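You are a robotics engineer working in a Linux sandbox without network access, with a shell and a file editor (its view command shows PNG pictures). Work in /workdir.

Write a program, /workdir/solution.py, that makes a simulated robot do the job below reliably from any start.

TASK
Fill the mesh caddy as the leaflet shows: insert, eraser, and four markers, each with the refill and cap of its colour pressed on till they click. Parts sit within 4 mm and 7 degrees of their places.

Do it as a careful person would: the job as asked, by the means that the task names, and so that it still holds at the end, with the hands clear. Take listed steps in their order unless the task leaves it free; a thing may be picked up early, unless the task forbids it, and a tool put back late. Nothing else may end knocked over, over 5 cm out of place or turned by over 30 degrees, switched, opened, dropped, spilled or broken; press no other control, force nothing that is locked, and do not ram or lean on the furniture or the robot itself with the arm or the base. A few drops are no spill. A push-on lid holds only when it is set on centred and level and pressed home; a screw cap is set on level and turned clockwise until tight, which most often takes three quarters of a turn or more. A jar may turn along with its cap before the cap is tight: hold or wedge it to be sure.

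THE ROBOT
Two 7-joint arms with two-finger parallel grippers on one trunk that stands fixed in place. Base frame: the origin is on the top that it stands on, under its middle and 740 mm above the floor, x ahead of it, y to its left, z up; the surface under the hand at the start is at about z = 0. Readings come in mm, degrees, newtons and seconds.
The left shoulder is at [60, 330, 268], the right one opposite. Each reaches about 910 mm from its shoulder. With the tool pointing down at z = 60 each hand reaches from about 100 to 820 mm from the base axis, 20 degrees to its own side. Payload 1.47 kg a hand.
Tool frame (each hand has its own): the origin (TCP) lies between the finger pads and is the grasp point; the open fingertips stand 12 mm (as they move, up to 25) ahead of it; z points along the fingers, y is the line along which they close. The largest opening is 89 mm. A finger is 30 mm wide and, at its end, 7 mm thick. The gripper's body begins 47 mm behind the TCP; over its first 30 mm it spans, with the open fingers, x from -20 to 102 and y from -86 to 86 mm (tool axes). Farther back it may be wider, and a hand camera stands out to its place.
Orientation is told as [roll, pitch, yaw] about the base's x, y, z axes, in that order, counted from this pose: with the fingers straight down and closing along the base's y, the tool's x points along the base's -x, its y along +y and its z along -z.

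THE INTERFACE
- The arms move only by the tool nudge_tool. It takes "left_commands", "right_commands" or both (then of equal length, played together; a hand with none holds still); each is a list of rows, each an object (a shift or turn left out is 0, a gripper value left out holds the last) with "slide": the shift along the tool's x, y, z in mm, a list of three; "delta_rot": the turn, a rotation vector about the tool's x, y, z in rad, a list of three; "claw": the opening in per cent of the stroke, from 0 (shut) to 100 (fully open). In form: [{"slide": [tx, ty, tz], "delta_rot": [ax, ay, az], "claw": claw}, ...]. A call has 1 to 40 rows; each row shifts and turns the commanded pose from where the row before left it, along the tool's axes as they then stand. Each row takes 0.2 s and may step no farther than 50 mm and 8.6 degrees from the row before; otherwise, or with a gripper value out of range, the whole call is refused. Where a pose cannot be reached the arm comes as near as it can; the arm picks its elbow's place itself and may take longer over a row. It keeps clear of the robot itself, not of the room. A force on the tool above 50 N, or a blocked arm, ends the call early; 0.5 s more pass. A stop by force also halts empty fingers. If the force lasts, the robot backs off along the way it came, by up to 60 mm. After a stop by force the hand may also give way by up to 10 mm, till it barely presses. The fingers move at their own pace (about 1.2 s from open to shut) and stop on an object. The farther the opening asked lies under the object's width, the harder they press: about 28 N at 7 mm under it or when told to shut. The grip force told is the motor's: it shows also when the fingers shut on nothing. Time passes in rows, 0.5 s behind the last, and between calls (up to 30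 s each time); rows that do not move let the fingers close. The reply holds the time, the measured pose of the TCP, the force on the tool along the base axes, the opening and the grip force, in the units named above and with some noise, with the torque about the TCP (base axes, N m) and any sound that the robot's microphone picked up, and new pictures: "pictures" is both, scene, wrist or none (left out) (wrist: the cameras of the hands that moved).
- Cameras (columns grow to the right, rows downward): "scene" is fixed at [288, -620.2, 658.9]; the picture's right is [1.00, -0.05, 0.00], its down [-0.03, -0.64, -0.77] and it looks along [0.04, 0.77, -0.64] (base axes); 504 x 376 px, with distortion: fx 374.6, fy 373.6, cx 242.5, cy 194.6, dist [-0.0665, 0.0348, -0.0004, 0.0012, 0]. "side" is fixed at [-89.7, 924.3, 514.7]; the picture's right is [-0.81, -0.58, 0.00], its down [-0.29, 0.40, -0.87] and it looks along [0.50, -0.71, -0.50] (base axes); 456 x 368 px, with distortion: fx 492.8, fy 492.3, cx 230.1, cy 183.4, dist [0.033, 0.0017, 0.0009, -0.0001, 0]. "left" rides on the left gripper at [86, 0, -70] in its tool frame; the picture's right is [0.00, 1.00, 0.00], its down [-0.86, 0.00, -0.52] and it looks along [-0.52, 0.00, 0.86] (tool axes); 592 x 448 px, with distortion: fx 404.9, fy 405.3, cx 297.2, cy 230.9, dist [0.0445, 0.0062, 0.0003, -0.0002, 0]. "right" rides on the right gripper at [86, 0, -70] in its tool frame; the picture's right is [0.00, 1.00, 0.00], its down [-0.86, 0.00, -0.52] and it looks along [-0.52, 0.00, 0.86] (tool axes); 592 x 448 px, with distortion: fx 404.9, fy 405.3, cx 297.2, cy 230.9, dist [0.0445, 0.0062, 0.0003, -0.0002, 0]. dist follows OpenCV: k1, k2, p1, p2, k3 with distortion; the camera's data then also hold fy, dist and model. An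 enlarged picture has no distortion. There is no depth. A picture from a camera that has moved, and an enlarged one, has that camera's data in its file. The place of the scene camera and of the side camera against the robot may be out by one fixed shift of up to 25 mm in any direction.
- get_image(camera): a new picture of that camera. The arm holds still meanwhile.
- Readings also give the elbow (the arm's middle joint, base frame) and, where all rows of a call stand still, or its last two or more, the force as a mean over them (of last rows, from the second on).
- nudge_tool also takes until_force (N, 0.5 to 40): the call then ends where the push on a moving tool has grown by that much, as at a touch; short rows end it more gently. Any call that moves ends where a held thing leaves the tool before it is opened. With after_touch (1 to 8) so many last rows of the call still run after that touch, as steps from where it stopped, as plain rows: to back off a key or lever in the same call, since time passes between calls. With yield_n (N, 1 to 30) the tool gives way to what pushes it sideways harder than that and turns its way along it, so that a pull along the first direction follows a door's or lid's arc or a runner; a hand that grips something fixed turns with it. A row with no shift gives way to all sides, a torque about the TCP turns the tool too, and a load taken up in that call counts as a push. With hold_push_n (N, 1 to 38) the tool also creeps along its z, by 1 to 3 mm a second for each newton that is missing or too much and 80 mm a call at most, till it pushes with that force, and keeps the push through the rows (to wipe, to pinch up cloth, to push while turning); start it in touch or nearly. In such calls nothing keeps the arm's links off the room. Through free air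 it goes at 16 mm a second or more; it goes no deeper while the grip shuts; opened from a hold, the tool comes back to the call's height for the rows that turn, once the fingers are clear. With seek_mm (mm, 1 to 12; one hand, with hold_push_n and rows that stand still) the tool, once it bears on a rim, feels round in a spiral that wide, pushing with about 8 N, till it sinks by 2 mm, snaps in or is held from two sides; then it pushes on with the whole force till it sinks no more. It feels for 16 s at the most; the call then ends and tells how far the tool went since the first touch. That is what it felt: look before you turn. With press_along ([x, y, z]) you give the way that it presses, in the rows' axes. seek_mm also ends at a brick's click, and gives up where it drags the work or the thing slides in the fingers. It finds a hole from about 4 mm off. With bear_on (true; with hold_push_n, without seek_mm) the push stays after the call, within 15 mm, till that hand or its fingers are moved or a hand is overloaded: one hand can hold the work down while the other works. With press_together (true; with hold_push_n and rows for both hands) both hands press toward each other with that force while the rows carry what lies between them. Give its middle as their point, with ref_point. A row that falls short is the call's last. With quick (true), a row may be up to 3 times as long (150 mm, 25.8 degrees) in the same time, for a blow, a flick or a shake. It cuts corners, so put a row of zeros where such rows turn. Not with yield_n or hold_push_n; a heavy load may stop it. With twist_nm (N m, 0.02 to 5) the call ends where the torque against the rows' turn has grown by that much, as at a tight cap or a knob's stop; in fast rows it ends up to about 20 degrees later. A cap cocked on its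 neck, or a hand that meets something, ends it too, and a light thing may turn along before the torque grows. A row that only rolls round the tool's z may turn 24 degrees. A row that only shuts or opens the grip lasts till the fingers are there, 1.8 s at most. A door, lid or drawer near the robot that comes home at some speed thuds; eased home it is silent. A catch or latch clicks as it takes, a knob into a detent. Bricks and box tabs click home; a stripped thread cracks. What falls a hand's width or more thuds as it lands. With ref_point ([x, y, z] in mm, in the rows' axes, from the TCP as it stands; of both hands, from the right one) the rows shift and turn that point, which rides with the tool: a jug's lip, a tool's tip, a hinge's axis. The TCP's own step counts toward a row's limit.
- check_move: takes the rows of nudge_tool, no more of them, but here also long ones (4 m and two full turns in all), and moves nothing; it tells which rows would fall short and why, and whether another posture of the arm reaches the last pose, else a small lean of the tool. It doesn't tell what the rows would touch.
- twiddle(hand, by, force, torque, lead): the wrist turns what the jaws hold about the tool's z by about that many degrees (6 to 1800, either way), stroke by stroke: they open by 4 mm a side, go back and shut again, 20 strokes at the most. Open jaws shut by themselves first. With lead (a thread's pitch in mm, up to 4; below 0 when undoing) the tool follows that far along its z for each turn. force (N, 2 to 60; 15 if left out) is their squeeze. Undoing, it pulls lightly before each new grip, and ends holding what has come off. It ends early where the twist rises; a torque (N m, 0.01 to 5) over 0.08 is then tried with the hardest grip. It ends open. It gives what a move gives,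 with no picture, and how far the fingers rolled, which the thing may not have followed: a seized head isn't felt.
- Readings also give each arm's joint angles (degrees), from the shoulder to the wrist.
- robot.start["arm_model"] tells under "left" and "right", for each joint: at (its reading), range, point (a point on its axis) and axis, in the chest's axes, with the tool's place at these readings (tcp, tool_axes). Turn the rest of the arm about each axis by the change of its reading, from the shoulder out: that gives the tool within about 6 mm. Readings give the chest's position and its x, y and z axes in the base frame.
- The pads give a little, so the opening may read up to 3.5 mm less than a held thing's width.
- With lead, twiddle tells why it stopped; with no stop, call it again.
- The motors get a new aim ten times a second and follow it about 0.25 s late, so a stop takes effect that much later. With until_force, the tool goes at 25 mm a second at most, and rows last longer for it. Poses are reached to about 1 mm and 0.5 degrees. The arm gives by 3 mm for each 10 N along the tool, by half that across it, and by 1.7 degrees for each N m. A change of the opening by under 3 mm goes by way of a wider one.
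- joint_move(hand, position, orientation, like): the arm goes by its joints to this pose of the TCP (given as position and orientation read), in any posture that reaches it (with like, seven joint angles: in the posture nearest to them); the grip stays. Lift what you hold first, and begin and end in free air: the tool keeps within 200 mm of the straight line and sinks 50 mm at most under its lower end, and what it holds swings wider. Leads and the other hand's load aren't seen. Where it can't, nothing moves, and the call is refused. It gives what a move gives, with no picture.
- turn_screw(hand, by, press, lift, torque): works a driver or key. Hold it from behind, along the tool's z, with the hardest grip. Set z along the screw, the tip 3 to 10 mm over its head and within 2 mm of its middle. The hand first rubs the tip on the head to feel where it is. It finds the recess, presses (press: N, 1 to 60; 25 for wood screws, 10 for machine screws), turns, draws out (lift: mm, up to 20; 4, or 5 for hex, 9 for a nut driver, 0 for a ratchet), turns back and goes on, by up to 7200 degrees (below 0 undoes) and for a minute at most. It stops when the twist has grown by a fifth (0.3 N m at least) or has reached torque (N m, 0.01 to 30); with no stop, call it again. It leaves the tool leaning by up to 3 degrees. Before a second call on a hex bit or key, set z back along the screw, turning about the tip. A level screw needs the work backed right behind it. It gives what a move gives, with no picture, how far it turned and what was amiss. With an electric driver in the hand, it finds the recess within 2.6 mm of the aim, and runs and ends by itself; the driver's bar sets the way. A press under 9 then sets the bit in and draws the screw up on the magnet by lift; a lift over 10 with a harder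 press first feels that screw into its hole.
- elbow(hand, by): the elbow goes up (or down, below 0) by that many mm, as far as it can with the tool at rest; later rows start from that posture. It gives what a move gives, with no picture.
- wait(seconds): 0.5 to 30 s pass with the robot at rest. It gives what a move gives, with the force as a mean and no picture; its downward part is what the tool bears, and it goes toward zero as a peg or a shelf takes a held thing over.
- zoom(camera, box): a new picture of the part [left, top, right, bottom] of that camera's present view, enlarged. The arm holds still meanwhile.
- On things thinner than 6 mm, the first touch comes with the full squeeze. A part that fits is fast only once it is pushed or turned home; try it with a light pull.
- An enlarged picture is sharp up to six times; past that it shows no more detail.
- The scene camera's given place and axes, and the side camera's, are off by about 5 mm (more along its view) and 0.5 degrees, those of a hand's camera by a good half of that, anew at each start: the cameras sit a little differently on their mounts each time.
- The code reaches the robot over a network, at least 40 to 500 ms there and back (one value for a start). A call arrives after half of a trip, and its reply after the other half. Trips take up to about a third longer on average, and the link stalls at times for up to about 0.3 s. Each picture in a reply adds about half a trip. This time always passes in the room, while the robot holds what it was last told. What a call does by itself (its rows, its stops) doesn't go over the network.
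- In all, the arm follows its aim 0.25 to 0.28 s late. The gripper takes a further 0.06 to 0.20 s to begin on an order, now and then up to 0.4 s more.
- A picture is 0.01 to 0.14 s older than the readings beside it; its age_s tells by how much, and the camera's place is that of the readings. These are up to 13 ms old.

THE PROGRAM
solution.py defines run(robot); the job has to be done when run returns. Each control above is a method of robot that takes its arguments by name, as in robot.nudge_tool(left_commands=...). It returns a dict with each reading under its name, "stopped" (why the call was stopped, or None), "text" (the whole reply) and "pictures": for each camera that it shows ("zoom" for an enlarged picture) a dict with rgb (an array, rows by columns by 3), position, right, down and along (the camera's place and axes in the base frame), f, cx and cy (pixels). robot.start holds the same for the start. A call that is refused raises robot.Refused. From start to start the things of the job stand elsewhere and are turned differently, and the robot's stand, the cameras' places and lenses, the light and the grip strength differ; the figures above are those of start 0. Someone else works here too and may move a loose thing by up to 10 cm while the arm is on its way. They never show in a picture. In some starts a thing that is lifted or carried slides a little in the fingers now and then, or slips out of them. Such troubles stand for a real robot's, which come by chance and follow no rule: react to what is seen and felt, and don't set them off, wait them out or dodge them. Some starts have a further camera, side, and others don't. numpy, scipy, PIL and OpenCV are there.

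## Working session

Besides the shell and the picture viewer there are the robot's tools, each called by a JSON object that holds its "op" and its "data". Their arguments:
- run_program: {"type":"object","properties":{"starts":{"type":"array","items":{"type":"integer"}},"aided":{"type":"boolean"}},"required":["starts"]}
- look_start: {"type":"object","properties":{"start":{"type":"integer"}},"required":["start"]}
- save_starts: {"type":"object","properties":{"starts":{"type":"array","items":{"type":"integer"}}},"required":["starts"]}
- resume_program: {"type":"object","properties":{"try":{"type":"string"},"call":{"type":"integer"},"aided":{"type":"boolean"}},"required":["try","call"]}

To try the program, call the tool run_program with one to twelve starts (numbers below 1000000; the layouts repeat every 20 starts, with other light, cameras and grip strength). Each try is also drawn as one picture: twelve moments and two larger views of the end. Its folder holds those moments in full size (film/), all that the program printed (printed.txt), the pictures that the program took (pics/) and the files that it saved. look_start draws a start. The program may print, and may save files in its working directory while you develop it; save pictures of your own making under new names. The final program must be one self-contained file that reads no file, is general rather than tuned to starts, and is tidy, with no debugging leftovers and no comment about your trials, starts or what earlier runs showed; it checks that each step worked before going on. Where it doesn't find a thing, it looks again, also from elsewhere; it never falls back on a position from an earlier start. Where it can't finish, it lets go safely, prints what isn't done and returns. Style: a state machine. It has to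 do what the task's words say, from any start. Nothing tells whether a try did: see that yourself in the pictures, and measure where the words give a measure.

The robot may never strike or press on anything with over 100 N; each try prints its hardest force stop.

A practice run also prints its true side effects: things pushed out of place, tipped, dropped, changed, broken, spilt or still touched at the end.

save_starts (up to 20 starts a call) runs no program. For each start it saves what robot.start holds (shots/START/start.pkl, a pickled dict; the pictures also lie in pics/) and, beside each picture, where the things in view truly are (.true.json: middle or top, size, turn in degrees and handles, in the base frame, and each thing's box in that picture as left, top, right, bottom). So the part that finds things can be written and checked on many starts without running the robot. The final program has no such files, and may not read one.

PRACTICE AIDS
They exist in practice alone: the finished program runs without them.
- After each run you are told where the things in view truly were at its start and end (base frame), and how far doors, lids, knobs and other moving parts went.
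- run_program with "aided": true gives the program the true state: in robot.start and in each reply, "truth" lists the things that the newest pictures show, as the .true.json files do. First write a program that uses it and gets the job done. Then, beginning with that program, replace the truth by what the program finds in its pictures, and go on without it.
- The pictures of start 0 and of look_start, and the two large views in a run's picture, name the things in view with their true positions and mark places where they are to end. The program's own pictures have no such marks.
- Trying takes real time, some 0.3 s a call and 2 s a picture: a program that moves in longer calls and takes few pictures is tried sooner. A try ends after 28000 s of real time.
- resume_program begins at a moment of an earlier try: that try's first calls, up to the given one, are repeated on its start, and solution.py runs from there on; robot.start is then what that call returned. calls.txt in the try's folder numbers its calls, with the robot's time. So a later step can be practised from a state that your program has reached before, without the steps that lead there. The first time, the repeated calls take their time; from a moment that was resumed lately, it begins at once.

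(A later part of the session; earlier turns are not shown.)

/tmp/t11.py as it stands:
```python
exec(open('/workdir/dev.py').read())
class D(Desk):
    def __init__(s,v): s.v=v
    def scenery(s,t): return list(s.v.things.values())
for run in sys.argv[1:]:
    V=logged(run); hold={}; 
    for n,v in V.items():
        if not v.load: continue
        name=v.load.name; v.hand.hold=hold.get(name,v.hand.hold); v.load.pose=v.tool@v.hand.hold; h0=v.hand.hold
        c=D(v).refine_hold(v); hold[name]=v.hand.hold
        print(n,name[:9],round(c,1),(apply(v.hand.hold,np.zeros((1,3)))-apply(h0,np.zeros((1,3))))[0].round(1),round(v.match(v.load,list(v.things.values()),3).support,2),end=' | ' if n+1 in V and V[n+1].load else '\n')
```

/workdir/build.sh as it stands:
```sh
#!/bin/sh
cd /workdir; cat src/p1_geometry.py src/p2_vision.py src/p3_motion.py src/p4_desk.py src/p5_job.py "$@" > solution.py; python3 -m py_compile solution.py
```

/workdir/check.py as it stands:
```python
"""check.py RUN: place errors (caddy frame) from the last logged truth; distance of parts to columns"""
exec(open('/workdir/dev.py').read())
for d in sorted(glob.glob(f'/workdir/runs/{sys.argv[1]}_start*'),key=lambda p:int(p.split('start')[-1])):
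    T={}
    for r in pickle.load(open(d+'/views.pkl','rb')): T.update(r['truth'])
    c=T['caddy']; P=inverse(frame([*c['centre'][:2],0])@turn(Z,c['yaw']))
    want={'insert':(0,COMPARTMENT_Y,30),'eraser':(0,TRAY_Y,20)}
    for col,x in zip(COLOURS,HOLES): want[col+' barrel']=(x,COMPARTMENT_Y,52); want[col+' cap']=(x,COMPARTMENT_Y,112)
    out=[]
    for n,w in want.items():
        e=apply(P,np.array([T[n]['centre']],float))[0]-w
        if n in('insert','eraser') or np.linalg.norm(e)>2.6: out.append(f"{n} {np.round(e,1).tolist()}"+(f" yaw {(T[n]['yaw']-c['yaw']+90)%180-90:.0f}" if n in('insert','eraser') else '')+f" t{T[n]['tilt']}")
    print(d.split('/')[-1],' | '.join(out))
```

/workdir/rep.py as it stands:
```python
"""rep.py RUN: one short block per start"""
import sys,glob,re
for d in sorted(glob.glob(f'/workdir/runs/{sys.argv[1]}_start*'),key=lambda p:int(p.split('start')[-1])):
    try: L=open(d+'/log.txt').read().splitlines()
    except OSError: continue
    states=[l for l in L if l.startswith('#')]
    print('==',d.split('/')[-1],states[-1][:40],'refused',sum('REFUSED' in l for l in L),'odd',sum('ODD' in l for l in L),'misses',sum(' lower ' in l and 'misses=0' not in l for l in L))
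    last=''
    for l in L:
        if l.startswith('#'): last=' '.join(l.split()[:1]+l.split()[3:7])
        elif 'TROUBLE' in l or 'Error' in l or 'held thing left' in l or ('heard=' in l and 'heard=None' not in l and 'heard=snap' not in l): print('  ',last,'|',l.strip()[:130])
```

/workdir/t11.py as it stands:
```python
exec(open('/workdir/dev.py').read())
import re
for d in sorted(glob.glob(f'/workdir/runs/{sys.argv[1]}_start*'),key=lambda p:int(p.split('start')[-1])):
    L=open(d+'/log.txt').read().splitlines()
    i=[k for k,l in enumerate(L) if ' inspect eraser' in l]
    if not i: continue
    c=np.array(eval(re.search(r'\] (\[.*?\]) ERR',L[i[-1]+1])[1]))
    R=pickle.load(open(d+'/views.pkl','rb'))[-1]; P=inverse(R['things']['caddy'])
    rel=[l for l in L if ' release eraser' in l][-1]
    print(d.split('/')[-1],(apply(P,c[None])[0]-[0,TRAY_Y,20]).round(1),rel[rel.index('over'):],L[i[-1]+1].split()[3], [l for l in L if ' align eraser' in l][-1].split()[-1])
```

```bash
cd /workdir && ./build.sh src/x_snap.py src/x_log.py
```

```text
(no output)
```

{"op": "run_program", "data": {"starts": [1,5,32,33,34,35,36,37,38,39,30,41], "aided": true}}

```text
start 1: the program ran to its end; ended at 1119 s after 749 calls; force stops 0; side effects: none; picture: runs/025_start1/film.png
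truly, at the start (base frame, mm): mesh caddy middle [361.0, -16.0, 22.0], turned 44.0 degrees; pen insert middle [375.0, -240.0, 26.0], turned 77.0 degrees; board eraser middle [171.0, 399.0, 16.0], turned -180.0 degrees; black marker barrel middle [265.0, 211.0, 10.0], turned 101.0 degrees; red marker barrel middle [324.0, 338.0, 10.0], turned 113.0 degrees; blue marker barrel middle [208.0, 139.0, 10.0], turned 89.0 degrees; green marker barrel middle [398.0, 188.0, 10.0], turned 88.0 degrees; black refill middle [259.0, -274.0, 51.0], turned -82.0 degrees; black pen cap middle [193.0, -274.0, 23.0], turned -93.0 degrees; red refill middle [247.0, -191.0, 51.0], turned -82.0 degrees; red pen cap middle [77.0, -197.0, 23.0], turned 76.0 degrees; blue refill middle [265.0, -315.0, 51.0], turned -82.0 degrees; blue pen cap middle [171.0, 13.0, 23.0], turned 94.0 degrees; green refill middle [253.0, -232.0, 51.0], turned -82.0 degrees; green pen cap middle [389.0, -444.0, 23.0], turned -116.0 degrees; index card box middle [585.0, -440.0, 45.0], turned -95.0 degrees
truly, at the end (base frame, mm): mesh caddy middle [360.0, -17.0, 22.0], turned 44.0 degrees; pen insert middle [339.0, 6.0, 30.0], turned 44.0 degrees; board eraser middle [380.0, -37.0, 20.0], turned 45.0 degrees; black marker barrel middle [302.0, -31.0, 52.0], turned -150.0 degrees; red marker barrel middle [325.0, -6.0, 52.0], turned -126.0 degrees; blue marker barrel middle [351.0, 19.0, 52.0], turned -121.0 degrees; green marker barrel middle [377.0, 45.0, 52.0], turned -106.0 degrees; black refill middle [302.0, -31.0, 80.0], turned -48.0 degrees; black pen cap middle [302.0, -31.0, 112.0], turned 74.0 degrees; red pen cap middle [325.0, -6.0, 112.0], turned 65.0 degrees; blue refill middle [351.0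, 19.0, 80.0], turned -31.0 degrees; blue pen cap middle [351.0, 19.0, 112.0], turned 78.0 degrees; green pen cap middle [377.0, 45.0, 112.0], turned -28.0 degrees
The caddy is filled.

start 5: the program ran to its end; ended at 1301 s after 709 calls; force stops 0; side effects: none; picture: runs/025_start5/film.png
truly, at the start (base frame, mm): mesh caddy middle [430.0, 103.0, 22.0], turned -69.0 degrees; pen insert middle [235.0, 140.0, 26.0], turned -153.0 degrees; board eraser middle [511.0, 359.0, 16.0], turned 32.0 degrees; black marker barrel middle [445.0, 258.0, 10.0], turned 102.0 degrees; red marker barrel middle [289.0, 448.0, 10.0], turned 105.0 degrees; blue marker barrel middle [278.0, 271.0, 10.0], turned 96.0 degrees; green marker barrel middle [237.0, 351.0, 10.0], turned 110.0 degrees; black refill middle [343.0, -172.0, 51.0], turned -94.0 degrees; black pen cap middle [127.0, -212.0, 23.0], turned -37.0 degrees; red refill middle [349.0, -88.0, 51.0], turned -94.0 degrees; red pen cap middle [485.0, -167.0, 23.0], turned -36.0 degrees; blue refill middle [340.0, -214.0, 51.0], turned -94.0 degrees; blue pen cap middle [164.0, -113.0, 23.0], turned -2.0 degrees; green refill middle [346.0, -130.0, 51.0], turned -94.0 degrees; green pen cap middle [439.0, -94.0, 23.0], turned -90.0 degrees; refill rack middle [345.0, -151.0, 18.0], turned -94.0 degrees
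truly, at the end (base frame, mm): mesh caddy middle [430.0, 103.0, 22.0], turned -69.0 degrees; pen insert middle [460.0, 113.0, 30.0], turned 111.0 degrees; board eraser middle [404.0, 93.0, 20.0], turned -69.0 degrees; black marker barrel middle [442.0, 165.0, 52.0], turned -70.0 degrees; red marker barrel middle [453.0, 131.0, 52.0], turned -86.0 degrees; blue marker barrel middle [467.0, 97.0, 52.0], turned -84.0 degrees; green marker barrel middle [480.0, 63.0, 52.0], turned 81.0 degrees; black refill middle [442.0, 165.0, 80.0], turned -69.0 degrees; black pen cap middle [442.0, 165.0, 112.0], turned 59.0 degrees; red refill middle [453.0, 131.0, 80.0], turned -75.0 degrees; red pen cap middle [453.0, 131.0, 112.0], turned -17.0 degrees; blue refill middle [467.0, 97.0, 80.0], turned -68.0 degrees; blue pen cap middle [467.0, 97.0, 112.0], turned -144.0 degrees; green refill middle [480.0, 63.0, 80.0], turned -84.0 degrees; green pen cap middle [480.0, 63.0, 112.0], turned -100.0 degrees
The caddy is filled.

start 32: the program ran to its end; ended at 1265 s after 718 calls; force stops 0; side effects: none; picture: runs/025_start32/film.png
truly, at the start (base frame, mm): mesh caddy middle [355.0, 30.0, 22.0], turned -152.0 degrees; pen insert middle [75.0, -155.0, 26.0], turned -91.0 degrees; board eraser middle [370.0, 426.0, 16.0], turned -6.0 degrees; black marker barrel middle [332.0, 208.0, 10.0], turned 98.0 degrees; red marker barrel middle [239.0, 339.0, 10.0], turned 112.0 degrees; blue marker barrel middle [371.0, 159.0, 10.0], turned 88.0 degrees; green marker barrel middle [451.0, 288.0, 10.0], turned 90.0 degrees; black refill middle [269.0, -229.0, 51.0], turned -88.0 degrees; black pen cap middle [443.0, -126.0, 23.0], turned 18.0 degrees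; red refill middle [266.0, -145.0, 51.0], turned -88.0 degrees; red pen cap middle [394.0, -124.0, 23.0], turned -89.0 degrees; blue refill middle [271.0, -271.0, 51.0], turned -88.0 degrees; blue pen cap middle [161.0, 144.0, 23.0], turned -31.0 degrees; green refill middle [268.0, -187.0, 51.0], turned -88.0 degrees; green pen cap middle [190.0, -265.0, 23.0], turned -131.0 degrees; board magnet box middle [635.0, 420.0, 30.0], turned -83.0 degrees
truly, at the end (base frame, mm): mesh caddy middle [355.0, 30.0, 22.0], turned -152.0 degrees; pen insert middle [370.0, 1.0, 30.0], turned -153.0 degrees; board eraser middle [342.0, 56.0, 20.0], turned 28.0 degrees; black marker barrel middle [418.0, 27.0, 52.0], turned 72.0 degrees; red marker barrel middle [386.0, 9.0, 52.0], turned 44.0 degrees; blue marker barrel middle [354.0, -7.0, 52.0], turned 43.0 degrees; green marker barrel middle [323.0, -23.0, 52.0], turned 27.0 degrees; black refill middle [418.0, 27.0, 80.0], turned 28.0 degrees; black pen cap middle [418.0, 27.0, 112.0], turned -16.0 degrees; red pen cap middle [386.0, 9.0, 112.0], turned -88.0 degrees; blue refill middle [354.0, -7.0, 80.0], turned -76.0 degrees; blue pen cap middle [354.0, -7.0, 112.0], turned 4.0 degrees; green refill middle [323.0, -23.0, 80.0], turned -93.0 degrees; green pen cap middle [323.0, -23.0, 112.0], turned 31.0 degrees
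The caddy is filled.

start 33: the program ran to its end; ended at 1443 s after 776 calls; force stops 0; side effects: none; picture: runs/025_start33/film.png
truly, at the start (base frame, mm): mesh caddy middle [248.0, -62.0, 22.0], turned 144.0 degrees; pen insert middle [383.0, -311.0, 26.0], turned 104.0 degrees; board eraser middle [413.0, 256.0, 16.0], turned 135.0 degrees; black marker barrel middle [174.0, 153.0, 10.0], turned 87.0 degrees; red marker barrel middle [394.0, 138.0, 10.0], turned 58.0 degrees; blue marker barrel middle [273.0, 63.0, 10.0], turned 90.0 degrees; green marker barrel middle [178.0, 233.0, 10.0], turned 106.0 degrees; black refill middle [210.0, -333.0, 51.0], turned -75.0 degrees; black pen cap middle [342.0, -473.0, 23.0], turned 67.0 degrees; red refill middle [189.0, -251.0, 51.0], turned -75.0 degrees; red pen cap middle [85.0, 17.0, 23.0], turned -155.0 degrees; blue refill middle [221.0, -373.0, 51.0], turned -75.0 degrees; blue pen cap middle [437.0, -111.0, 23.0], turned -59.0 degrees; green refill middle [199.0, -292.0, 51.0], turned -75.0 degrees; green pen cap middle [430.0, -188.0, 23.0], turned -21.0 degrees; leaflet middle [586.0, -78.0, 133.0], turned -95.0 degrees
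truly, at the end (base frame, mm): mesh caddy middle [249.0, -62.0, 22.0], turned 144.0 degrees; pen insert middle [229.0, -89.0, 30.0], turned 144.0 degrees; board eraser middle [265.0, -41.0, 20.0], turned 144.0 degrees; black marker barrel middle [273.0, -120.0, 52.0], turned -141.0 degrees; red marker barrel middle [243.0, -100.0, 52.0], turned -51.0 degrees; blue marker barrel middle [215.0, -78.0, 52.0], turned -52.0 degrees; green marker barrel middle [186.0, -58.0, 52.0], turned -100.0 degrees; black refill middle [273.0, -120.0, 80.0], turned -112.0 degrees; black pen cap middle [273.0, -120.0, 112.0], turned 12.0 degrees; red pen cap middle [243.0, -100.0, 112.0], turned 164.0 degrees; blue refill middle [215.0, -78.0, 80.0], turned -111.0 degrees; blue pen cap middle [215.0, -78.0, 112.0], turned -36.0 degrees; green pen cap middle [186.0, -58.0, 112.0], turned 33.0 degrees
The caddy is filled.

start 34: the program ran to its end; ended at 1437 s after 813 calls; force stops 0; side effects: none; picture: runs/025_start34/film.png
truly, at the start (base frame, mm): mesh caddy middle [363.0, 37.0, 22.0], turned 106.0 degrees; pen insert middle [371.0, -191.0, 26.0], turned 9.0 degrees; board eraser middle [424.0, 380.0, 16.0], turned -123.0 degrees; black marker barrel middle [400.0, 180.0, 10.0], turned 99.0 degrees; red marker barrel middle [235.0, 404.0, 10.0], turned 87.0 degrees; blue marker barrel middle [270.0, 250.0, 10.0], turned 73.0 degrees; green marker barrel middle [300.0, 321.0, 10.0], turned 107.0 degrees; black refill middle [219.0, -89.0, 51.0], turned -87.0 degrees; black pen cap middle [230.0, -373.0, 23.0], turned 159.0 degrees; red refill middle [214.0, -5.0, 51.0], turned -87.0 degrees; red pen cap middle [271.0, 173.0, 23.0], turned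 4.0 degrees; blue refill middle [221.0, -130.0, 51.0], turned -87.0 degrees; blue pen cap middle [256.0, -306.0, 23.0], turned 42.0 degrees; green refill middle [217.0, -47.0, 51.0], turned -87.0 degrees; green pen cap middle [75.0, -167.0, 23.0], turned -69.0 degrees; leaflet middle [595.0, 122.0, 133.0], turned -89.0 degrees
truly, at the end (base frame, mm): mesh caddy middle [362.0, 37.0, 22.0], turned 106.0 degrees; pen insert middle [331.0, 27.0, 30.0], turned 106.0 degrees; board eraser middle [388.0, 44.0, 20.0], turned 106.0 degrees; black marker barrel middle [346.0, -25.0, 52.0], turned 91.0 degrees; red marker barrel middle [335.0, 10.0, 52.0], turned -88.0 degrees; blue marker barrel middle [326.0, 46.0, 52.0], turned -70.0 degrees; green marker barrel middle [317.0, 79.0, 52.0], turned -106.0 degrees; black refill middle [346.0, -25.0, 80.0], turned -89.0 degrees; black pen cap middle [346.0, -25.0, 112.0], turned 100.0 degrees; red refill middle [335.0, 10.0, 80.0], turned -99.0 degrees; red pen cap middle [335.0, 10.0, 112.0], turned 18.0 degrees; blue refill middle [326.0, 46.0, 80.0], turned -71.0 degrees; blue pen cap middle [326.0, 46.0, 112.0], turned 131.0 degrees; green refill middle [317.0, 79.0, 80.0], turned -76.0 degrees; green pen cap middle [317.0, 79.0, 112.0], turned -4.0 degrees
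Setback: the views of the right camera do not agree.
The caddy is filled.

start 35: the program ran to its end; ended at 1175 s after 731 calls; force stops 0; side effects: none; picture: runs/025_start35/film.png
truly, at the start (base frame, mm): mesh caddy middle [325.0, -1.0, 22.0], turned 147.0 degrees; pen insert middle [407.0, -220.0, 26.0], turned 77.0 degrees; board eraser middle [288.0, 428.0, 16.0], turned 153.0 degrees; black marker barrel middle [461.0, 255.0, 10.0], turned 135.0 degrees; red marker barrel middle [332.0, 336.0, 10.0], turned 72.0 degrees; blue marker barrel middle [346.0, 171.0, 10.0], turned 112.0 degrees; green marker barrel middle [225.0, 167.0, 10.0], turned 94.0 degrees; black refill middle [288.0, -271.0, 51.0], turned -97.0 degrees; black pen cap middle [545.0, -305.0, 23.0], turned -5.0 degrees; red refill middle [298.0, -187.0, 51.0], turned -97.0 degrees; red pen cap middle [99.0, -87.0, 23.0], turned -162.0 degrees; blue refill middle [283.0, -312.0, 51.0], turned -97.0 degrees; blue pen cap middle [477.0, -213.0, 23.0], turned -88.0 degrees; green refill middle [293.0, -229.0, 51.0], turned -97.0 degrees; green pen cap middle [154.0, -237.0, 23.0], turned 32.0 degrees; refill rack middle [290.0, -250.0, 18.0], turned -97.0 degrees
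truly, at the end (base frame, mm): mesh caddy middle [324.0, -1.0, 22.0], turned 147.0 degrees; pen insert middle [306.0, -28.0, 30.0], turned 148.0 degrees; board eraser middle [340.0, 23.0, 20.0], turned 147.0 degrees; black marker barrel middle [353.0, -58.0, 52.0], turned -138.0 degrees; red marker barrel middle [321.0, -37.0, 52.0], turned 10.0 degrees; blue marker barrel middle [292.0, -20.0, 52.0], turned 46.0 degrees; green marker barrel middle [262.0, 0.0, 52.0], turned -58.0 degrees; black refill middle [353.0, -58.0, 80.0], turned -18.0 degrees; black pen cap middle [353.0, -58.0, 112.0], turned -19.0 degrees; red refill middle [321.0, -37.0, 80.0], turned -41.0 degrees; red pen cap middle [321.0, -37.0, 112.0], turned -166.0 degrees; blue refill middle [292.0, -20.0, 80.0], turned 40.0 degrees; blue pen cap middle [292.0, -20.0, 112.0], turned -61.0 degrees; green refill middle [262.0, 0.0, 80.0], turned 13.0 degrees; green pen cap middle [262.0, 0.0, 112.0], turned 122.0 degrees
The caddy is filled.

start 36: the program ran to its end; ended at 1163 s after 712 calls; force stops 0; side effects: none; picture: runs/025_start36/film.png
truly, at the start (base frame, mm): mesh caddy middle [151.0, -139.0, 22.0], turned -147.0 degrees; pen insert middle [387.0, -363.0, 26.0], turned -73.0 degrees; board eraser middle [383.0, -189.0, 16.0], turned 142.0 degrees; black marker barrel middle [308.0, 60.0, 10.0], turned 106.0 degrees; red marker barrel middle [330.0, 194.0, 10.0], turned 84.0 degrees; blue marker barrel middle [348.0, -27.0, 10.0], turned 84.0 degrees; green marker barrel middle [165.0, 15.0, 10.0], turned 94.0 degrees; black refill middle [255.0, -386.0, 51.0], turned -75.0 degrees; black pen cap middle [65.0, -442.0, 23.0], turned -73.0 degrees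; red refill middle [233.0, -304.0, 51.0], turned -75.0 degrees; red pen cap middle [330.0, -98.0, 23.0], turned 139.0 degrees; blue refill middle [266.0, -426.0, 51.0], turned -75.0 degrees; blue pen cap middle [174.0, -362.0, 23.0], turned 27.0 degrees; green refill middle [244.0, -345.0, 51.0], turned -75.0 degrees; green pen cap middle [446.0, -543.0, 23.0], turned -62.0 degrees; leaflet middle [584.0, -187.0, 133.0], turned -93.0 degrees
truly, at the end (base frame, mm): mesh caddy middle [151.0, -139.0, 22.0], turned -147.0 degrees; pen insert middle [168.0, -166.0, 30.0], turned 33.0 degrees; board eraser middle [135.0, -115.0, 20.0], turned -147.0 degrees; black marker barrel middle [214.0, -137.0, 52.0], turned -114.0 degrees; red marker barrel middle [183.0, -157.0, 52.0], turned -117.0 degrees; blue marker barrel middle [154.0, -176.0, 52.0], turned -103.0 degrees; green marker barrel middle [123.0, -195.0, 52.0], turned -177.0 degrees; black refill middle [214.0, -137.0, 80.0], turned 18.0 degrees; black pen cap middle [214.0, -137.0, 112.0], turned 50.0 degrees; red refill middle [183.0, -157.0, 80.0], turned -71.0 degrees; red pen cap middle [183.0, -157.0, 112.0], turned 125.0 degrees; blue refill middle [154.0, -176.0, 80.0], turned -13.0 degrees; blue pen cap middle [154.0, -176.0, 112.0], turned 87.0 degrees; green refill middle [123.0, -195.0, 80.0], turned -26.0 degrees; green pen cap middle [123.0, -195.0, 112.0], turned 77.0 degrees
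Setback: the blue cap is not where it was.
The caddy is filled.

start 37: the program ran to its end; ended at 1090 s after 697 calls; force stops 0; side effects: none; picture: runs/025_start37/film.png
truly, at the start (base frame, mm): mesh caddy middle [378.0, 34.0, 22.0], turned -86.0 degrees; pen insert middle [233.0, -284.0, 26.0], turned -37.0 degrees; board eraser middle [203.0, 166.0, 16.0], turned -111.0 degrees; black marker barrel middle [437.0, 222.0, 10.0], turned 133.0 degrees; red marker barrel middle [311.0, 366.0, 10.0], turned 62.0 degrees; blue marker barrel middle [312.0, 157.0, 10.0], turned 90.0 degrees; green marker barrel middle [314.0, 231.0, 10.0], turned 83.0 degrees; black refill middle [378.0, -278.0, 51.0], turned -71.0 degrees; black pen cap middle [478.0, -69.0, 23.0], turned 62.0 degrees; red refill middle [351.0, -199.0, 51.0], turned -71.0 degrees; red pen cap middle [202.0, -179.0, 23.0], turned -40.0 degrees; blue refill middle [391.0, -318.0, 51.0], turned -71.0 degrees; blue pen cap middle [261.0, -26.0, 23.0], turned -12.0 degrees; green refill middle [365.0, -238.0, 51.0], turned -71.0 degrees; green pen cap middle [372.0, -93.0, 23.0], turned -24.0 degrees; refill rack middle [371.0, -258.0, 18.0], turned -71.0 degrees
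truly, at the end (base frame, mm): mesh caddy middle [378.0, 35.0, 22.0], turned -85.0 degrees; pen insert middle [409.0, 36.0, 30.0], turned 94.0 degrees; board eraser middle [349.0, 31.0, 20.0], turned -86.0 degrees; black marker barrel middle [406.0, 91.0, 52.0], turned -101.0 degrees; red marker barrel middle [409.0, 55.0, 52.0], turned -99.0 degrees; blue marker barrel middle [411.0, 18.0, 52.0], turned -100.0 degrees; green marker barrel middle [413.0, -17.0, 52.0], turned 63.0 degrees; black refill middle [406.0, 91.0, 80.0], turned -85.0 degrees; black pen cap middle [406.0, 91.0, 112.0], turned 69.0 degrees; red refill middle [409.0, 55.0, 80.0], turned -81.0 degrees; red pen cap middle [409.0, 55.0, 112.0], turned -170.0 degrees; blue refill middle [411.0, 18.0, 80.0], turned -25.0 degrees; blue pen cap middle [411.0, 18.0, 112.0], turned -156.0 degrees; green refill middle [413.0, -17.0, 80.0], turned -42.0 degrees; green pen cap middle [413.0, -17.0, 112.0], turned -63.0 degrees
The caddy is filled.

start 38: the program ran to its end; ended at 1093 s after 729 calls; force stops 0; side effects: none; picture: runs/025_start38/film.png
truly, at the start (base frame, mm): mesh caddy middle [390.0, 5.0, 22.0], turned -92.0 degrees; pen insert middle [464.0, -257.0, 26.0], turned -97.0 degrees; board eraser middle [449.0, 336.0, 16.0], turned -93.0 degrees; black marker barrel middle [305.0, 218.0, 10.0], turned 104.0 degrees; red marker barrel middle [292.0, 333.0, 10.0], turned 103.0 degrees; blue marker barrel middle [425.0, 165.0, 10.0], turned 66.0 degrees; green marker barrel middle [260.0, 278.0, 10.0], turned 89.0 degrees; black refill middle [328.0, -235.0, 51.0], turned -74.0 degrees; black pen cap middle [213.0, -370.0, 23.0], turned -52.0 degrees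; red refill middle [304.0, -154.0, 51.0], turned -74.0 degrees; red pen cap middle [267.0, 20.0, 23.0], turned 73.0 degrees; blue refill middle [340.0, -275.0, 51.0], turned -74.0 degrees; blue pen cap middle [217.0, 29.0, 23.0], turned 170.0 degrees; green refill middle [316.0, -195.0, 51.0], turned -74.0 degrees; green pen cap middle [418.0, -122.0, 23.0], turned 174.0 degrees; leaflet middle [636.0, -47.0, 133.0], turned -89.0 degrees
truly, at the end (base frame, mm): mesh caddy middle [390.0, 5.0, 22.0], turned -92.0 degrees; pen insert middle [422.0, 4.0, 30.0], turned -92.0 degrees; board eraser middle [363.0, 6.0, 20.0], turned 89.0 degrees; black marker barrel middle [424.0, 59.0, 52.0], turned -108.0 degrees; red marker barrel middle [423.0, 22.0, 52.0], turned -108.0 degrees; blue marker barrel middle [421.0, -13.0, 52.0], turned -47.0 degrees; green marker barrel middle [420.0, -49.0, 52.0], turned 28.0 degrees; black refill middle [424.0, 59.0, 80.0], turned -109.0 degrees; black pen cap middle [424.0, 59.0, 112.0], turned 65.0 degrees; red refill middle [423.0, 22.0, 80.0], turned -91.0 degrees; red pen cap middle [423.0, 22.0, 112.0], turned -78.0 degrees; blue refill middle [421.0, -13.0, 80.0], turned -47.0 degrees; blue pen cap middle [421.0, -13.0, 112.0], turned 63.0 degrees; green refill middle [420.0, -49.0, 80.0], turned -44.0 degrees; green pen cap middle [420.0, -49.0, 112.0], turned 133.0 degrees
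The caddy is filled.

start 39: the program ran to its end; ended at 1192 s after 677 calls; force stops 0; side effects: none; picture: runs/025_start39/film.png
truly, at the start (base frame, mm): mesh caddy middle [340.0, 25.0, 22.0], turned 33.0 degrees; pen insert middle [470.0, -328.0, 26.0], turned -57.0 degrees; board eraser middle [479.0, 426.0, 16.0], turned -107.0 degrees; black marker barrel middle [368.0, 252.0, 10.0], turned 97.0 degrees; red marker barrel middle [337.0, 418.0, 10.0], turned 78.0 degrees; blue marker barrel middle [268.0, 185.0, 10.0], turned 93.0 degrees; green marker barrel middle [284.0, 324.0, 10.0], turned 85.0 degrees; black refill middle [342.0, -261.0, 51.0], turned -99.0 degrees; black pen cap middle [178.0, -31.0, 23.0], turned 134.0 degrees; red refill middle [356.0, -178.0, 51.0], turned -99.0 degrees; red pen cap middle [79.0, -188.0, 23.0], turned 135.0 degrees; blue refill middle [336.0, -302.0, 51.0], turned -99.0 degrees; blue pen cap middle [267.0, -261.0, 23.0], turned 73.0 degrees; green refill middle [349.0, -219.0, 51.0], turned -99.0 degrees; green pen cap middle [259.0, -132.0, 23.0], turned 170.0 degrees; refill rack middle [346.0, -240.0, 18.0], turned -99.0 degrees
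truly, at the end (base frame, mm): mesh caddy middle [340.0, 25.0, 22.0], turned 33.0 degrees; pen insert middle [322.0, 52.0, 30.0], turned 34.0 degrees; board eraser middle [356.0, 1.0, 20.0], turned -146.0 degrees; black marker barrel middle [277.0, 22.0, 52.0], turned 118.0 degrees; red marker barrel middle [307.0, 41.0, 52.0], turned 83.0 degrees; blue marker barrel middle [338.0, 63.0, 52.0], turned 78.0 degrees; green marker barrel middle [367.0, 82.0, 52.0], turned 155.0 degrees; black refill middle [277.0, 22.0, 80.0], turned -70.0 degrees; black pen cap middle [277.0, 22.0, 112.0], turned 110.0 degrees; red refill middle [307.0, 41.0, 80.0], turned -73.0 degrees; red pen cap middle [307.0, 41.0, 112.0], turned 126.0 degrees; blue refill middle [338.0, 63.0, 80.0], turned 34.0 degrees; blue pen cap middle [338.0, 63.0, 112.0], turned 90.0 degrees; green refill middle [367.0, 82.0, 80.0], turned -144.0 degrees; green pen cap middle [367.0, 82.0, 112.0], turned 161.0 degrees
The caddy is filled.

start 30: the program ran to its end; ended at 1487 s after 799 calls; force stops 0; side effects: none; picture: runs/025_start30/film.png
truly, at the start (base frame, mm): mesh caddy middle [381.0, -21.0, 22.0], turned 108.0 degrees; pen insert middle [454.0, -236.0, 26.0], turned 91.0 degrees; board eraser middle [443.0, 256.0, 16.0], turned 108.0 degrees; black marker barrel middle [307.0, 213.0, 10.0], turned 73.0 degrees; red marker barrel middle [251.0, 339.0, 10.0], turned 72.0 degrees; blue marker barrel middle [189.0, 20.0, 10.0], turned 100.0 degrees; green marker barrel middle [335.0, 274.0, 10.0], turned 93.0 degrees; black refill middle [366.0, -316.0, 51.0], turned -84.0 degrees; black pen cap middle [210.0, -371.0, 23.0], turned -168.0 degrees; red refill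 middle [357.0, -232.0, 51.0], turned -84.0 degrees; red pen cap middle [142.0, -72.0, 23.0], turned -95.0 degrees; blue refill middle [371.0, -358.0, 51.0], turned -84.0 degrees; blue pen cap middle [252.0, 159.0, 23.0], turned -6.0 degrees; green refill middle [362.0, -274.0, 51.0], turned -84.0 degrees; green pen cap middle [223.0, -121.0, 23.0], turned -170.0 degrees; leaflet middle [629.0, 9.0, 133.0], turned -96.0 degrees
truly, at the end (base frame, mm): mesh caddy middle [381.0, -21.0, 22.0], turned 108.0 degrees; pen insert middle [350.0, -31.0, 30.0], turned 108.0 degrees; board eraser middle [408.0, -12.0, 20.0], turned 109.0 degrees; black marker barrel middle [368.0, -82.0, 52.0], turned 62.0 degrees; red marker barrel middle [356.0, -48.0, 52.0], turned -90.0 degrees; blue marker barrel middle [345.0, -13.0, 52.0], turned -88.0 degrees; green marker barrel middle [333.0, 20.0, 52.0], turned -102.0 degrees; black refill middle [368.0, -82.0, 80.0], turned -44.0 degrees; black pen cap middle [368.0, -82.0, 112.0], turned 167.0 degrees; red refill middle [356.0, -48.0, 80.0], turned -53.0 degrees; red pen cap middle [356.0, -48.0, 112.0], turned -179.0 degrees; blue refill middle [345.0, -13.0, 80.0], turned -73.0 degrees; blue pen cap middle [345.0, -13.0, 112.0], turned 11.0 degrees; green refill middle [333.0, 20.0, 80.0], turned -72.0 degrees; green pen cap middle [333.0, 20.0, 112.0], turned -130.0 degrees
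Setback: the right hand was held up.
Setback: the black cap is not in the black barrel.
The caddy is filled.

start 41: the program ran to its end; ended at 1165 s after 716 calls; force stops 0; side effects: none; picture: runs/025_start41/film.png
truly, at the start (base frame, mm): mesh caddy middle [361.0, -16.0, 22.0], turned 44.0 degrees; pen insert middle [375.0, -240.0, 26.0], turned 77.0 degrees; board eraser middle [171.0, 399.0, 16.0], turned -180.0 degrees; black marker barrel middle [265.0, 211.0, 10.0], turned 101.0 degrees; red marker barrel middle [324.0, 338.0, 10.0], turned 113.0 degrees; blue marker barrel middle [208.0, 139.0, 10.0], turned 89.0 degrees; green marker barrel middle [398.0, 188.0, 10.0], turned 88.0 degrees; black refill middle [259.0, -274.0, 51.0], turned -82.0 degrees; black pen cap middle [193.0, -274.0, 23.0], turned -93.0 degrees; red refill middle [247.0, -191.0, 51.0], turned -82.0 degrees; red pen cap middle [77.0, -197.0, 23.0], turned 76.0 degrees; blue refill middle [265.0, -315.0, 51.0], turned -82.0 degrees; blue pen cap middle [171.0, 13.0, 23.0], turned 94.0 degrees; green refill middle [253.0, -232.0, 51.0], turned -82.0 degrees; green pen cap middle [389.0, -444.0, 23.0], turned -116.0 degrees; index card box middle [585.0, -440.0, 45.0], turned -95.0 degrees
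truly, at the end (base frame, mm): mesh caddy middle [361.0, -16.0, 22.0], turned 44.0 degrees; pen insert middle [338.0, 6.0, 30.0], turned 44.0 degrees; board eraser middle [379.0, -38.0, 20.0], turned 44.0 degrees; black marker barrel middle [299.0, -31.0, 52.0], turned -151.0 degrees; red marker barrel middle [326.0, -6.0, 52.0], turned -132.0 degrees; blue marker barrel middle [351.0, 19.0, 52.0], turned -120.0 degrees; green marker barrel middle [377.0, 44.0, 52.0], turned -106.0 degrees; black refill middle [299.0, -31.0, 80.0], turned -44.0 degrees; black pen cap middle [299.0, -31.0, 112.0], turned 91.0 degrees; red refill middle [326.0, -6.0, 80.0], turned -62.0 degrees; red pen cap middle [326.0, -6.0, 112.0], turned 60.0 degrees; blue refill middle [351.0, 19.0, 80.0], turned -29.0 degrees; blue pen cap middle [351.0, 19.0, 112.0], turned 79.0 degrees; green refill middle [377.0, 44.0, 80.0], turned -30.0 degrees; green pen cap middle [377.0, 44.0, 112.0], turned -26.0 degrees
Setback: the black refill is not where it was.
The caddy is filled.
```

```bash
cd /workdir; python3 check.py 025; python3 rep.py 025 | cut -c1-220 | head -100
```

```text
025_start1 insert [0.9, -1.3, 0.0] yaw 0 t0 | eraser [0.5, 1.2, 0.0] yaw 1 t0 | black barrel [2.6, -2.2, 0.0] t0 | black cap [2.6, -2.2, 0.0] t0
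025_start5 insert [1.4, -0.8, 0.0] yaw 0 t0 | eraser [0.0, 1.6, 0.0] yaw 0 t0
025_start30 insert [0.1, 0.2, 0.0] yaw 0 t0 | eraser [0.2, 1.0, 0.0] yaw 1 t0
025_start32 insert [0.4, 0.2, 0.0] yaw -1 t0 | eraser [-0.7, 0.4, 0.0] yaw 0 t0
025_start33 insert [0.3, 1.2, 0.0] yaw 0 t0 | eraser [-0.6, 3.1, 0.0] yaw 0 t0
025_start34 insert [-1.1, 0.2, 0.0] yaw 0 t0 | eraser [-0.4, 2.6, 0.0] yaw 0 t0
025_start35 insert [0.4, 0.0, 0.0] yaw 1 t0 | eraser [-0.3, 0.7, 0.0] yaw 0 t0
025_start36 insert [0.4, -0.5, 0.0] yaw 0 t0 | eraser [0.3, 0.7, 0.0] yaw 0 t0
025_start37 insert [1.7, -1.4, 0.0] yaw -1 t0 | eraser [1.5, 0.3, 0.0] yaw -1 t0
025_start38 insert [-0.1, -0.4, 0.0] yaw 0 t0 | eraser [-0.1, 2.5, 0.0] yaw 1 t0
025_start39 insert [-0.4, 0.0, 0.0] yaw 1 t0 | eraser [0.3, 0.7, 0.0] yaw 1 t0
025_start41 insert [-1.3, -0.6, 0.0] yaw 0 t0 | eraser [-2.3, 1.2, 0.0] yaw 0 t0
== 025_start1 #746 t=1112.8 r=1208 finish eraser left  refused 0 odd 8 misses 4
== 025_start5 #707 t=1294.9 r=1306 finish eraser left  refused 0 odd 11 misses 0
== 025_start30 #796 t=1480.5 r=1445 finish eraser left  refused 1 odd 10 misses 0
   #617 lift black cap right | #619 nudge_tool t=1140.5 stopped=stopped in row 6 (right hand): the held thing left the tool; the commanded pose is now the measur
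   #617 lift black cap right | TROUBLE the right hand was held up
   #619 revisit black cap right | TROUBLE the black cap is not in the black barrel
== 025_start32 #715 t=1258.7 r=1266 finish eraser left  refused 0 odd 10 misses 1
== 025_start33 #773 t=1434.6 r=1472 finish eraser left  refused 0 odd 12 misses 7
== 025_start34 #810 t=1430.0 r=1437 finish eraser left  refused 0 odd 14 misses 0
   #39 calibrate insert right w=88.9 | TROUBLE the views of the right camera do not agree
== 025_start35 #729 t=1169.7 r=1196 finish eraser left  refused 0 odd 9 misses 0
== 025_start36 #707 t=1157.1 r=1217 finish eraser right refused 3 odd 7 misses 0
   #560 approach blue cap right | TROUBLE the blue cap is not where it was
== 025_start37 #694 t=1083.1 r=1144 finish eraser left  refused 0 odd 6 misses 0
== 025_start38 #726 t=1085.9 r=1154 finish eraser left  refused 0 odd 13 misses 0
== 025_start39 #675 t=1185.6 r=1205 finish eraser left  refused 0 odd 10 misses 0
== 025_start41 #713 t=1158.0 r=1246 finish eraser left  refused 0 odd 11 misses 0
   #364 approach blue refill right | TROUBLE the black refill is not where it was
```

```bash
cd /workdir && cat check.py; python3 t11.py 025
```

```text
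"""check.py RUN: place errors (caddy frame) from the last logged truth; distance of parts to columns"""
exec(open('/workdir/dev.py').read())
for d in sorted(glob.glob(f'/workdir/runs/{sys.argv[1]}_start*'),key=lambda p:int(p.split('start')[-1])):
    T={}
    for r in pickle.load(open(d+'/views.pkl','rb')): T.update(r['truth'])
    c=T['caddy']; P=inverse(frame([*c['centre'][:2],0])@turn(Z,c['yaw']))
    want={'insert':(0,COMPARTMENT_Y,30),'eraser':(0,TRAY_Y,20)}
    for col,x in zip(COLOURS,HOLES): want[col+' barrel']=(x,COMPARTMENT_Y,52); want[col+' cap']=(x,COMPARTMENT_Y,112)
    out=[]
    for n,w in want.items():
        e=apply(P,np.array([T[n]['centre']],float))[0]-w
        if n in('insert','eraser') or np.linalg.norm(e)>2.6: out.append(f"{n} {np.round(e,1).tolist()}"+(f" yaw {(T[n]['yaw']-c['yaw']+90)%180-90:.0f}" if n in('insert','eraser') else '')+f" t{T[n]['tilt']}")
    print(d.split('/')[-1],' | '.join(out))
025_start1 [0.3 1.4 0.2] over=14.1 misses=0 [0.99,0.45] lean=-31
025_start5 [-0.2  1.4  0.1] over=10.9 misses=0 [0.99,0.51] lean=-15
025_start30 [-0.   1.2  0.3] over=13.2 misses=0 [0.98,0.51] lean=-15
025_start32 [ 0.3  1.1 -0.4] over=14.8 misses=0 [1.00,0.46] lean=-30
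025_start33 [-0.3  2.1  0.2] over=11.8 misses=0 [0.99,0.51] lean=-15
025_start34 [-0.3  2.4  0.4] over=13.0 misses=0 [0.95,0.51] lean=-15
025_start35 [-0.3  1.1  0.2] over=12.7 misses=0 [0.96,0.51] lean=-15
025_start36 [1.1 0.8 0.5] over=9.3 misses=0 [0.99,0.51] lean=-15
025_start37 [0.6 0.5 0.1] over=12.4 misses=0 [0.90,0.50] lean=-15
025_start38 [-0.2  2.3  0.5] over=10.8 misses=0 [1.00,0.51] lean=-15
025_start39 [-0.7  0.9 -0.1] over=12.8 misses=0 [0.99,0.51] lean=-15
025_start41 [-1.1  1.2  0.3] over=9.8 misses=0 [0.99,0.74] lean=-29
```

```bash
cd /workdir && sed -n 1,40p runs/025_start34/log.txt | cut -c1-200; echo ......; grep -n -B12 -A22 "TROUBLE" runs/025_start41/log.txt | cut -c1-200
```

```text
#0 t=0.0 r=0 survey 
    search 6 unknown ['black barrel', 'black refill']
    #25 ODD joint_move 15.9s from [70.0,-48.0,2.0,143.0,-19.0,79.0,74.0] like [73.0,-65.0,0.0,149.0,-11.0,92.0,72.0] got [70.0,-65.0,2.0,150.0,-10.0,91.0,70.0]
    v9 gone ['green refill']
    search 10 unknown []
#39 t=80.5 r=110 choose 
#39 t=80.5 r=114 calibrate insert right w=88.9 F=[0.0,0.3,0.8]
    #40 ODD joint_move 7.0s from [-71.0,-60.0,-2.0,149.0,14.0,91.0,-71.0] like [-90.0,-10.0,0.0,110.0,0.0,80.0,-64.0] got [-86.0,-10.0,-4.0,110.0,-0.0,80.0,-64.0]
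    #61 ODD joint_move 3.7s from [14.0,-9.0,-2.0,128.0,27.0,65.0,-3.0] like [65.0,1.0,0.0,133.0,-44.0,87.0,106.0] got [51.0,1.0,15.0,133.0,-44.0,87.0,106.0]
    #67 ODD joint_move 2.2s from [50.0,1.0,16.0,133.0,-44.0,87.0,106.0] like [6.0,2.0,0.0,122.0,19.0,82.0,141.0] got [18.0,2.0,-12.0,122.0,19.0,83.0,140.0]
  TROUBLE the views of the right camera do not agree
#72 t=137.0 r=158 recover insert right w=88.9 F=[0.2,-0.4,0.3]
#72 t=137.0 r=158 survey insert right w=88.9 F=[0.2,-0.4,0.3]
    search 6 unknown []
#93 t=171.9 r=188 choose insert right w=88.9 F=[-0.5,0.4,-0.6]
#93 t=171.9 r=189 calibrate insert right w=88.9 F=[-0.5,0.4,-0.6]
    #94 ODD joint_move 5.4s from [70.0,-48.0,2.0,143.0,-19.0,79.0,74.0] like [14.0,-37.0,2.0,137.0,-13.0,86.0,70.0] got [15.0,-37.0,2.0,137.0,-14.0,86.0,70.0]
    v28 review moved black cap ERR[2.3,5.5,-0.5] tilt 0.0/0 -> ERR[-0.8,0.8,-0.5] tilt 0.0/0
    v28 review moved blue cap ERR[2.2,5.6,-0.5] tilt 0.0/0 -> ERR[-0.6,1.4,-0.5] tilt 0.0/0
    v28 review moved insert ERR[0.3,4.9,0.0] yaw 0.2 tilt 0 -> ERR[-0.8,0.5,0.0] yaw -0.0 tilt 0
    v28 review moved rack ERR[0.6,5.8,0.0] yaw 0.6 tilt 0 -> ERR[-0.7,1.0,0.0] yaw 0.4 tilt 0
    v28 review moved green refill ERR[-0.2,5.9,-0.2] tilt 0.0/0 -> ERR[-1.0,0.9,-0.2] tilt 0.0/0
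    v28 review moved blue refill ERR[1.5,4.4,-0.3] tilt 0.0/0 -> ERR[0.2,0.0,-0.3] tilt 0.0/0
    v28 review moved black refill ERR[0.5,5.7,-0.3] tilt 0.0/0 -> ERR[-0.5,0.9,-0.3] tilt 0.0/0
    v28 review moved caddy ERR[-0.1,-5.3,0.7] yaw 0.2 tilt 0 -> ERR[-1.0,-0.5,0.7] yaw 0.3 tilt 0
    v28 review moved red cap ERR[0.1,-6.3,-0.5] tilt 0.0/0 -> ERR[-0.6,1.7,-0.5] tilt 0.0/0
    v28 review moved green cap ERR[0.9,4.8,-0.5] tilt 0.0/0 -> ERR[-0.7,0.8,-0.5] tilt 0.0/0
    v28 review moved red refill ERR[0.5,5.5,-0.2] tilt 0.0/0 -> ERR[-0.6,0.8,-0.2] tilt 0.0/0
    mount right [3.68,0.58,1.12,-0.11,0.09,0.23] ERR[-0.8,-0.2,-0.0] yaw -0.0 tilt 0
#127 t=230.2 r=236 choose insert right w=88.9 F=[-0.2,0.6,0.0]
#127 t=230.2 r=239 measure insert right w=88.9 F=[-0.2,0.6,0.0]
    #128 ODD joint_move 5.0s from [-8.0,6.0,-1.0,131.0,49.0,89.0,-120.0] like [44.0,3.0,0.0,119.0,20.0,60.0,-102.0] got [39.0,3.0,5.0,119.0,19.0,60.0,-102.0]
    v31 refine caddy [0.84,1.00] [362.1,36.5,22.7] ERR[-0.9,-0.5,0.7] yaw 0.1 tilt 0
#136 t=247.9 r=255 approach insert right w=88.9 F=[-0.1,-0.2,-0.1]
    v33 refine insert [0.98,1.00] [364.2,-135.5,26.0] ERR[-0.8,-0.5,-0.0] yaw -0.4 tilt 0
#144 t=264.2 r=269 grip insert right w=56.1 F=[0.1,1.2,0.5]
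    settle [0.2,0.1,0.4]
#148 t=272.5 r=274 lift insert right w=46.1 F=[1.0,-0.4,0.2] lean=-15
#150 t=276.5 r=280 carry insert right w=46.1 F=[-0.5,0.5,-1.6]
    v34 hold 0.23 change [0.1,0.1,0.0] before ERR[-0.2,-0.2,-0.4] yaw -0.0 tilt 0 after ERR[-0.1,-0.1,-0.5] yaw -0.0 tilt 0
......
147-#355 t=610.8 r=635 press green refill right w=16.1 F=[-0.9,-1.1,1.8] over=1.4 misses=0
148-    #356 nudge_tool t=611.7 stopped=None heard=snap
149-#357 t=612.5 r=637 centre green refill right w=16.1 F=[0.3,0.3,0.9]
150-    settle [0.1,-0.3,-0.4]
151-#358 t=613.3 r=638 release green refill right w=16.1 F=[-0.5,-0.5,0.1] over=1.8 misses=0
152-#360 t=617.0 r=643 inspect green refill right w=26.7 F=[0.6,-0.6,0.5]
153-    v63 refine green refill [0.95,0.32] [377.1,45.3,81.0] ERR[0.1,0.3,1.0] tilt 0.7/0
154-#364 t=621.2 r=646 choose green refill right w=26.7 F=[0.1,-0.4,-0.4]
155-#364 t=621.2 r=651 approach blue refill right w=26.7 F=[0.1,-0.4,-0.4]
156-    #365 ODD joint_move 5.3s from [46.0,17.0,3.0,92.0,0.0,87.0,6.0] like [5.0,-40.0,0.0,147.0,-1.0,88.0,-3.0] got [5.0,-40.0,0.0,147.0,-1.0,88.0,-3.0]
157-    v64 gone ['black refill']
158-    search 1 unknown []
159:  TROUBLE the black refill is not where it was
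160-#368 t=627.8 r=655 recover blue refill right w=26.7 F=[0.7,0.2,0.0]
161-#368 t=627.8 r=655 choose blue refill right w=26.7 F=[0.7,0.2,0.0]
162-#368 t=627.8 r=660 approach blue refill right w=26.7 F=[0.7,0.2,0.0]
163-    #369 ODD joint_move 5.4s from [5.0,-40.0,0.0,147.0,-1.0,88.0,-3.0] like [1.0,-40.0,0.0,147.0,2.0,88.0,8.0] got [1.0,-40.0,0.0,147.0,2.0,88.0,8.0]
164-    v66 review moved black cap ERR[-2.1,-1.1,-0.5] tilt 0.0/0 -> ERR[-1.0,0.5,-0.5] tilt 0.0/0
165-    v66 refine blue refill [0.92,0.61] [264.7,-314.8,50.8] ERR[-0.3,0.2,-0.2] tilt 0.0/0
166-#375 t=640.9 r=668 grip blue refill right w=26.7 F=[0.1,0.2,-0.4]
167-    settle [0.2,0.1,-0.3]
168-#379 t=647.6 r=671 lift blue refill right w=16.0 F=[0.4,-0.6,-0.2] lean=-15
169-#381 t=651.3 r=674 carry blue refill right w=16.0 F=[0.2,0.6,-0.1]
170-    v67 hold 0.32 change [-0.0,-0.0,-0.0] before ERR[-1.2,0.5,-0.3] tilt 0.1/0 after ERR[-1.1,0.4,-0.3] tilt 0.2/0
171-    v67 refine blue barrel [0.92,0.58] [350.3,20.2,51.6] ERR[-0.7,0.2,-0.4] tilt 0.0/0
172-    v68 hold 0.11 change [-0.0,-0.0,-0.0] before ERR[-0.3,0.4,0.4] tilt 0.2/0 after ERR[-0.3,0.4,0.4] tilt 0.3/0
173-    v68 refine blue barrel [0.93,0.55] [350.4,20.6,51.6] ERR[-0.6,0.6,-0.4] tilt 0.0/0
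174-#389 t=660.6 r=686 align blue refill right w=16.0 F=[0.0,-0.3,-0.4] lean=-15
175-    v69 hold 0.08 change [0.0,0.0,0.0] before ERR[-1.0,0.0,-0.0] tilt 0.3/0 after ERR[-1.0,0.0,-0.0] tilt 0.4/0
176-    v69 refine blue barrel [0.92,0.37] [350.5,20.5,51.6] ERR[-0.5,0.5,-0.4] tilt 0.0/0
177-    settle [-0.4,0.2,-0.0]
178-#393 t=664.3 r=690 lower blue refill right w=16.0 F=[-0.2,0.3,1.1] over=72.0 misses=0
179-#395 t=674.8 r=699 press blue refill right w=16.0 F=[0.1,0.5,0.7] over=1.4 misses=0
180-    #397 nudge_tool t=676.5 stopped=None heard=snap
181-#398 t=677.7 r=702 centre blue refill right w=16.0 F=[0.8,0.1,-0.3]
```

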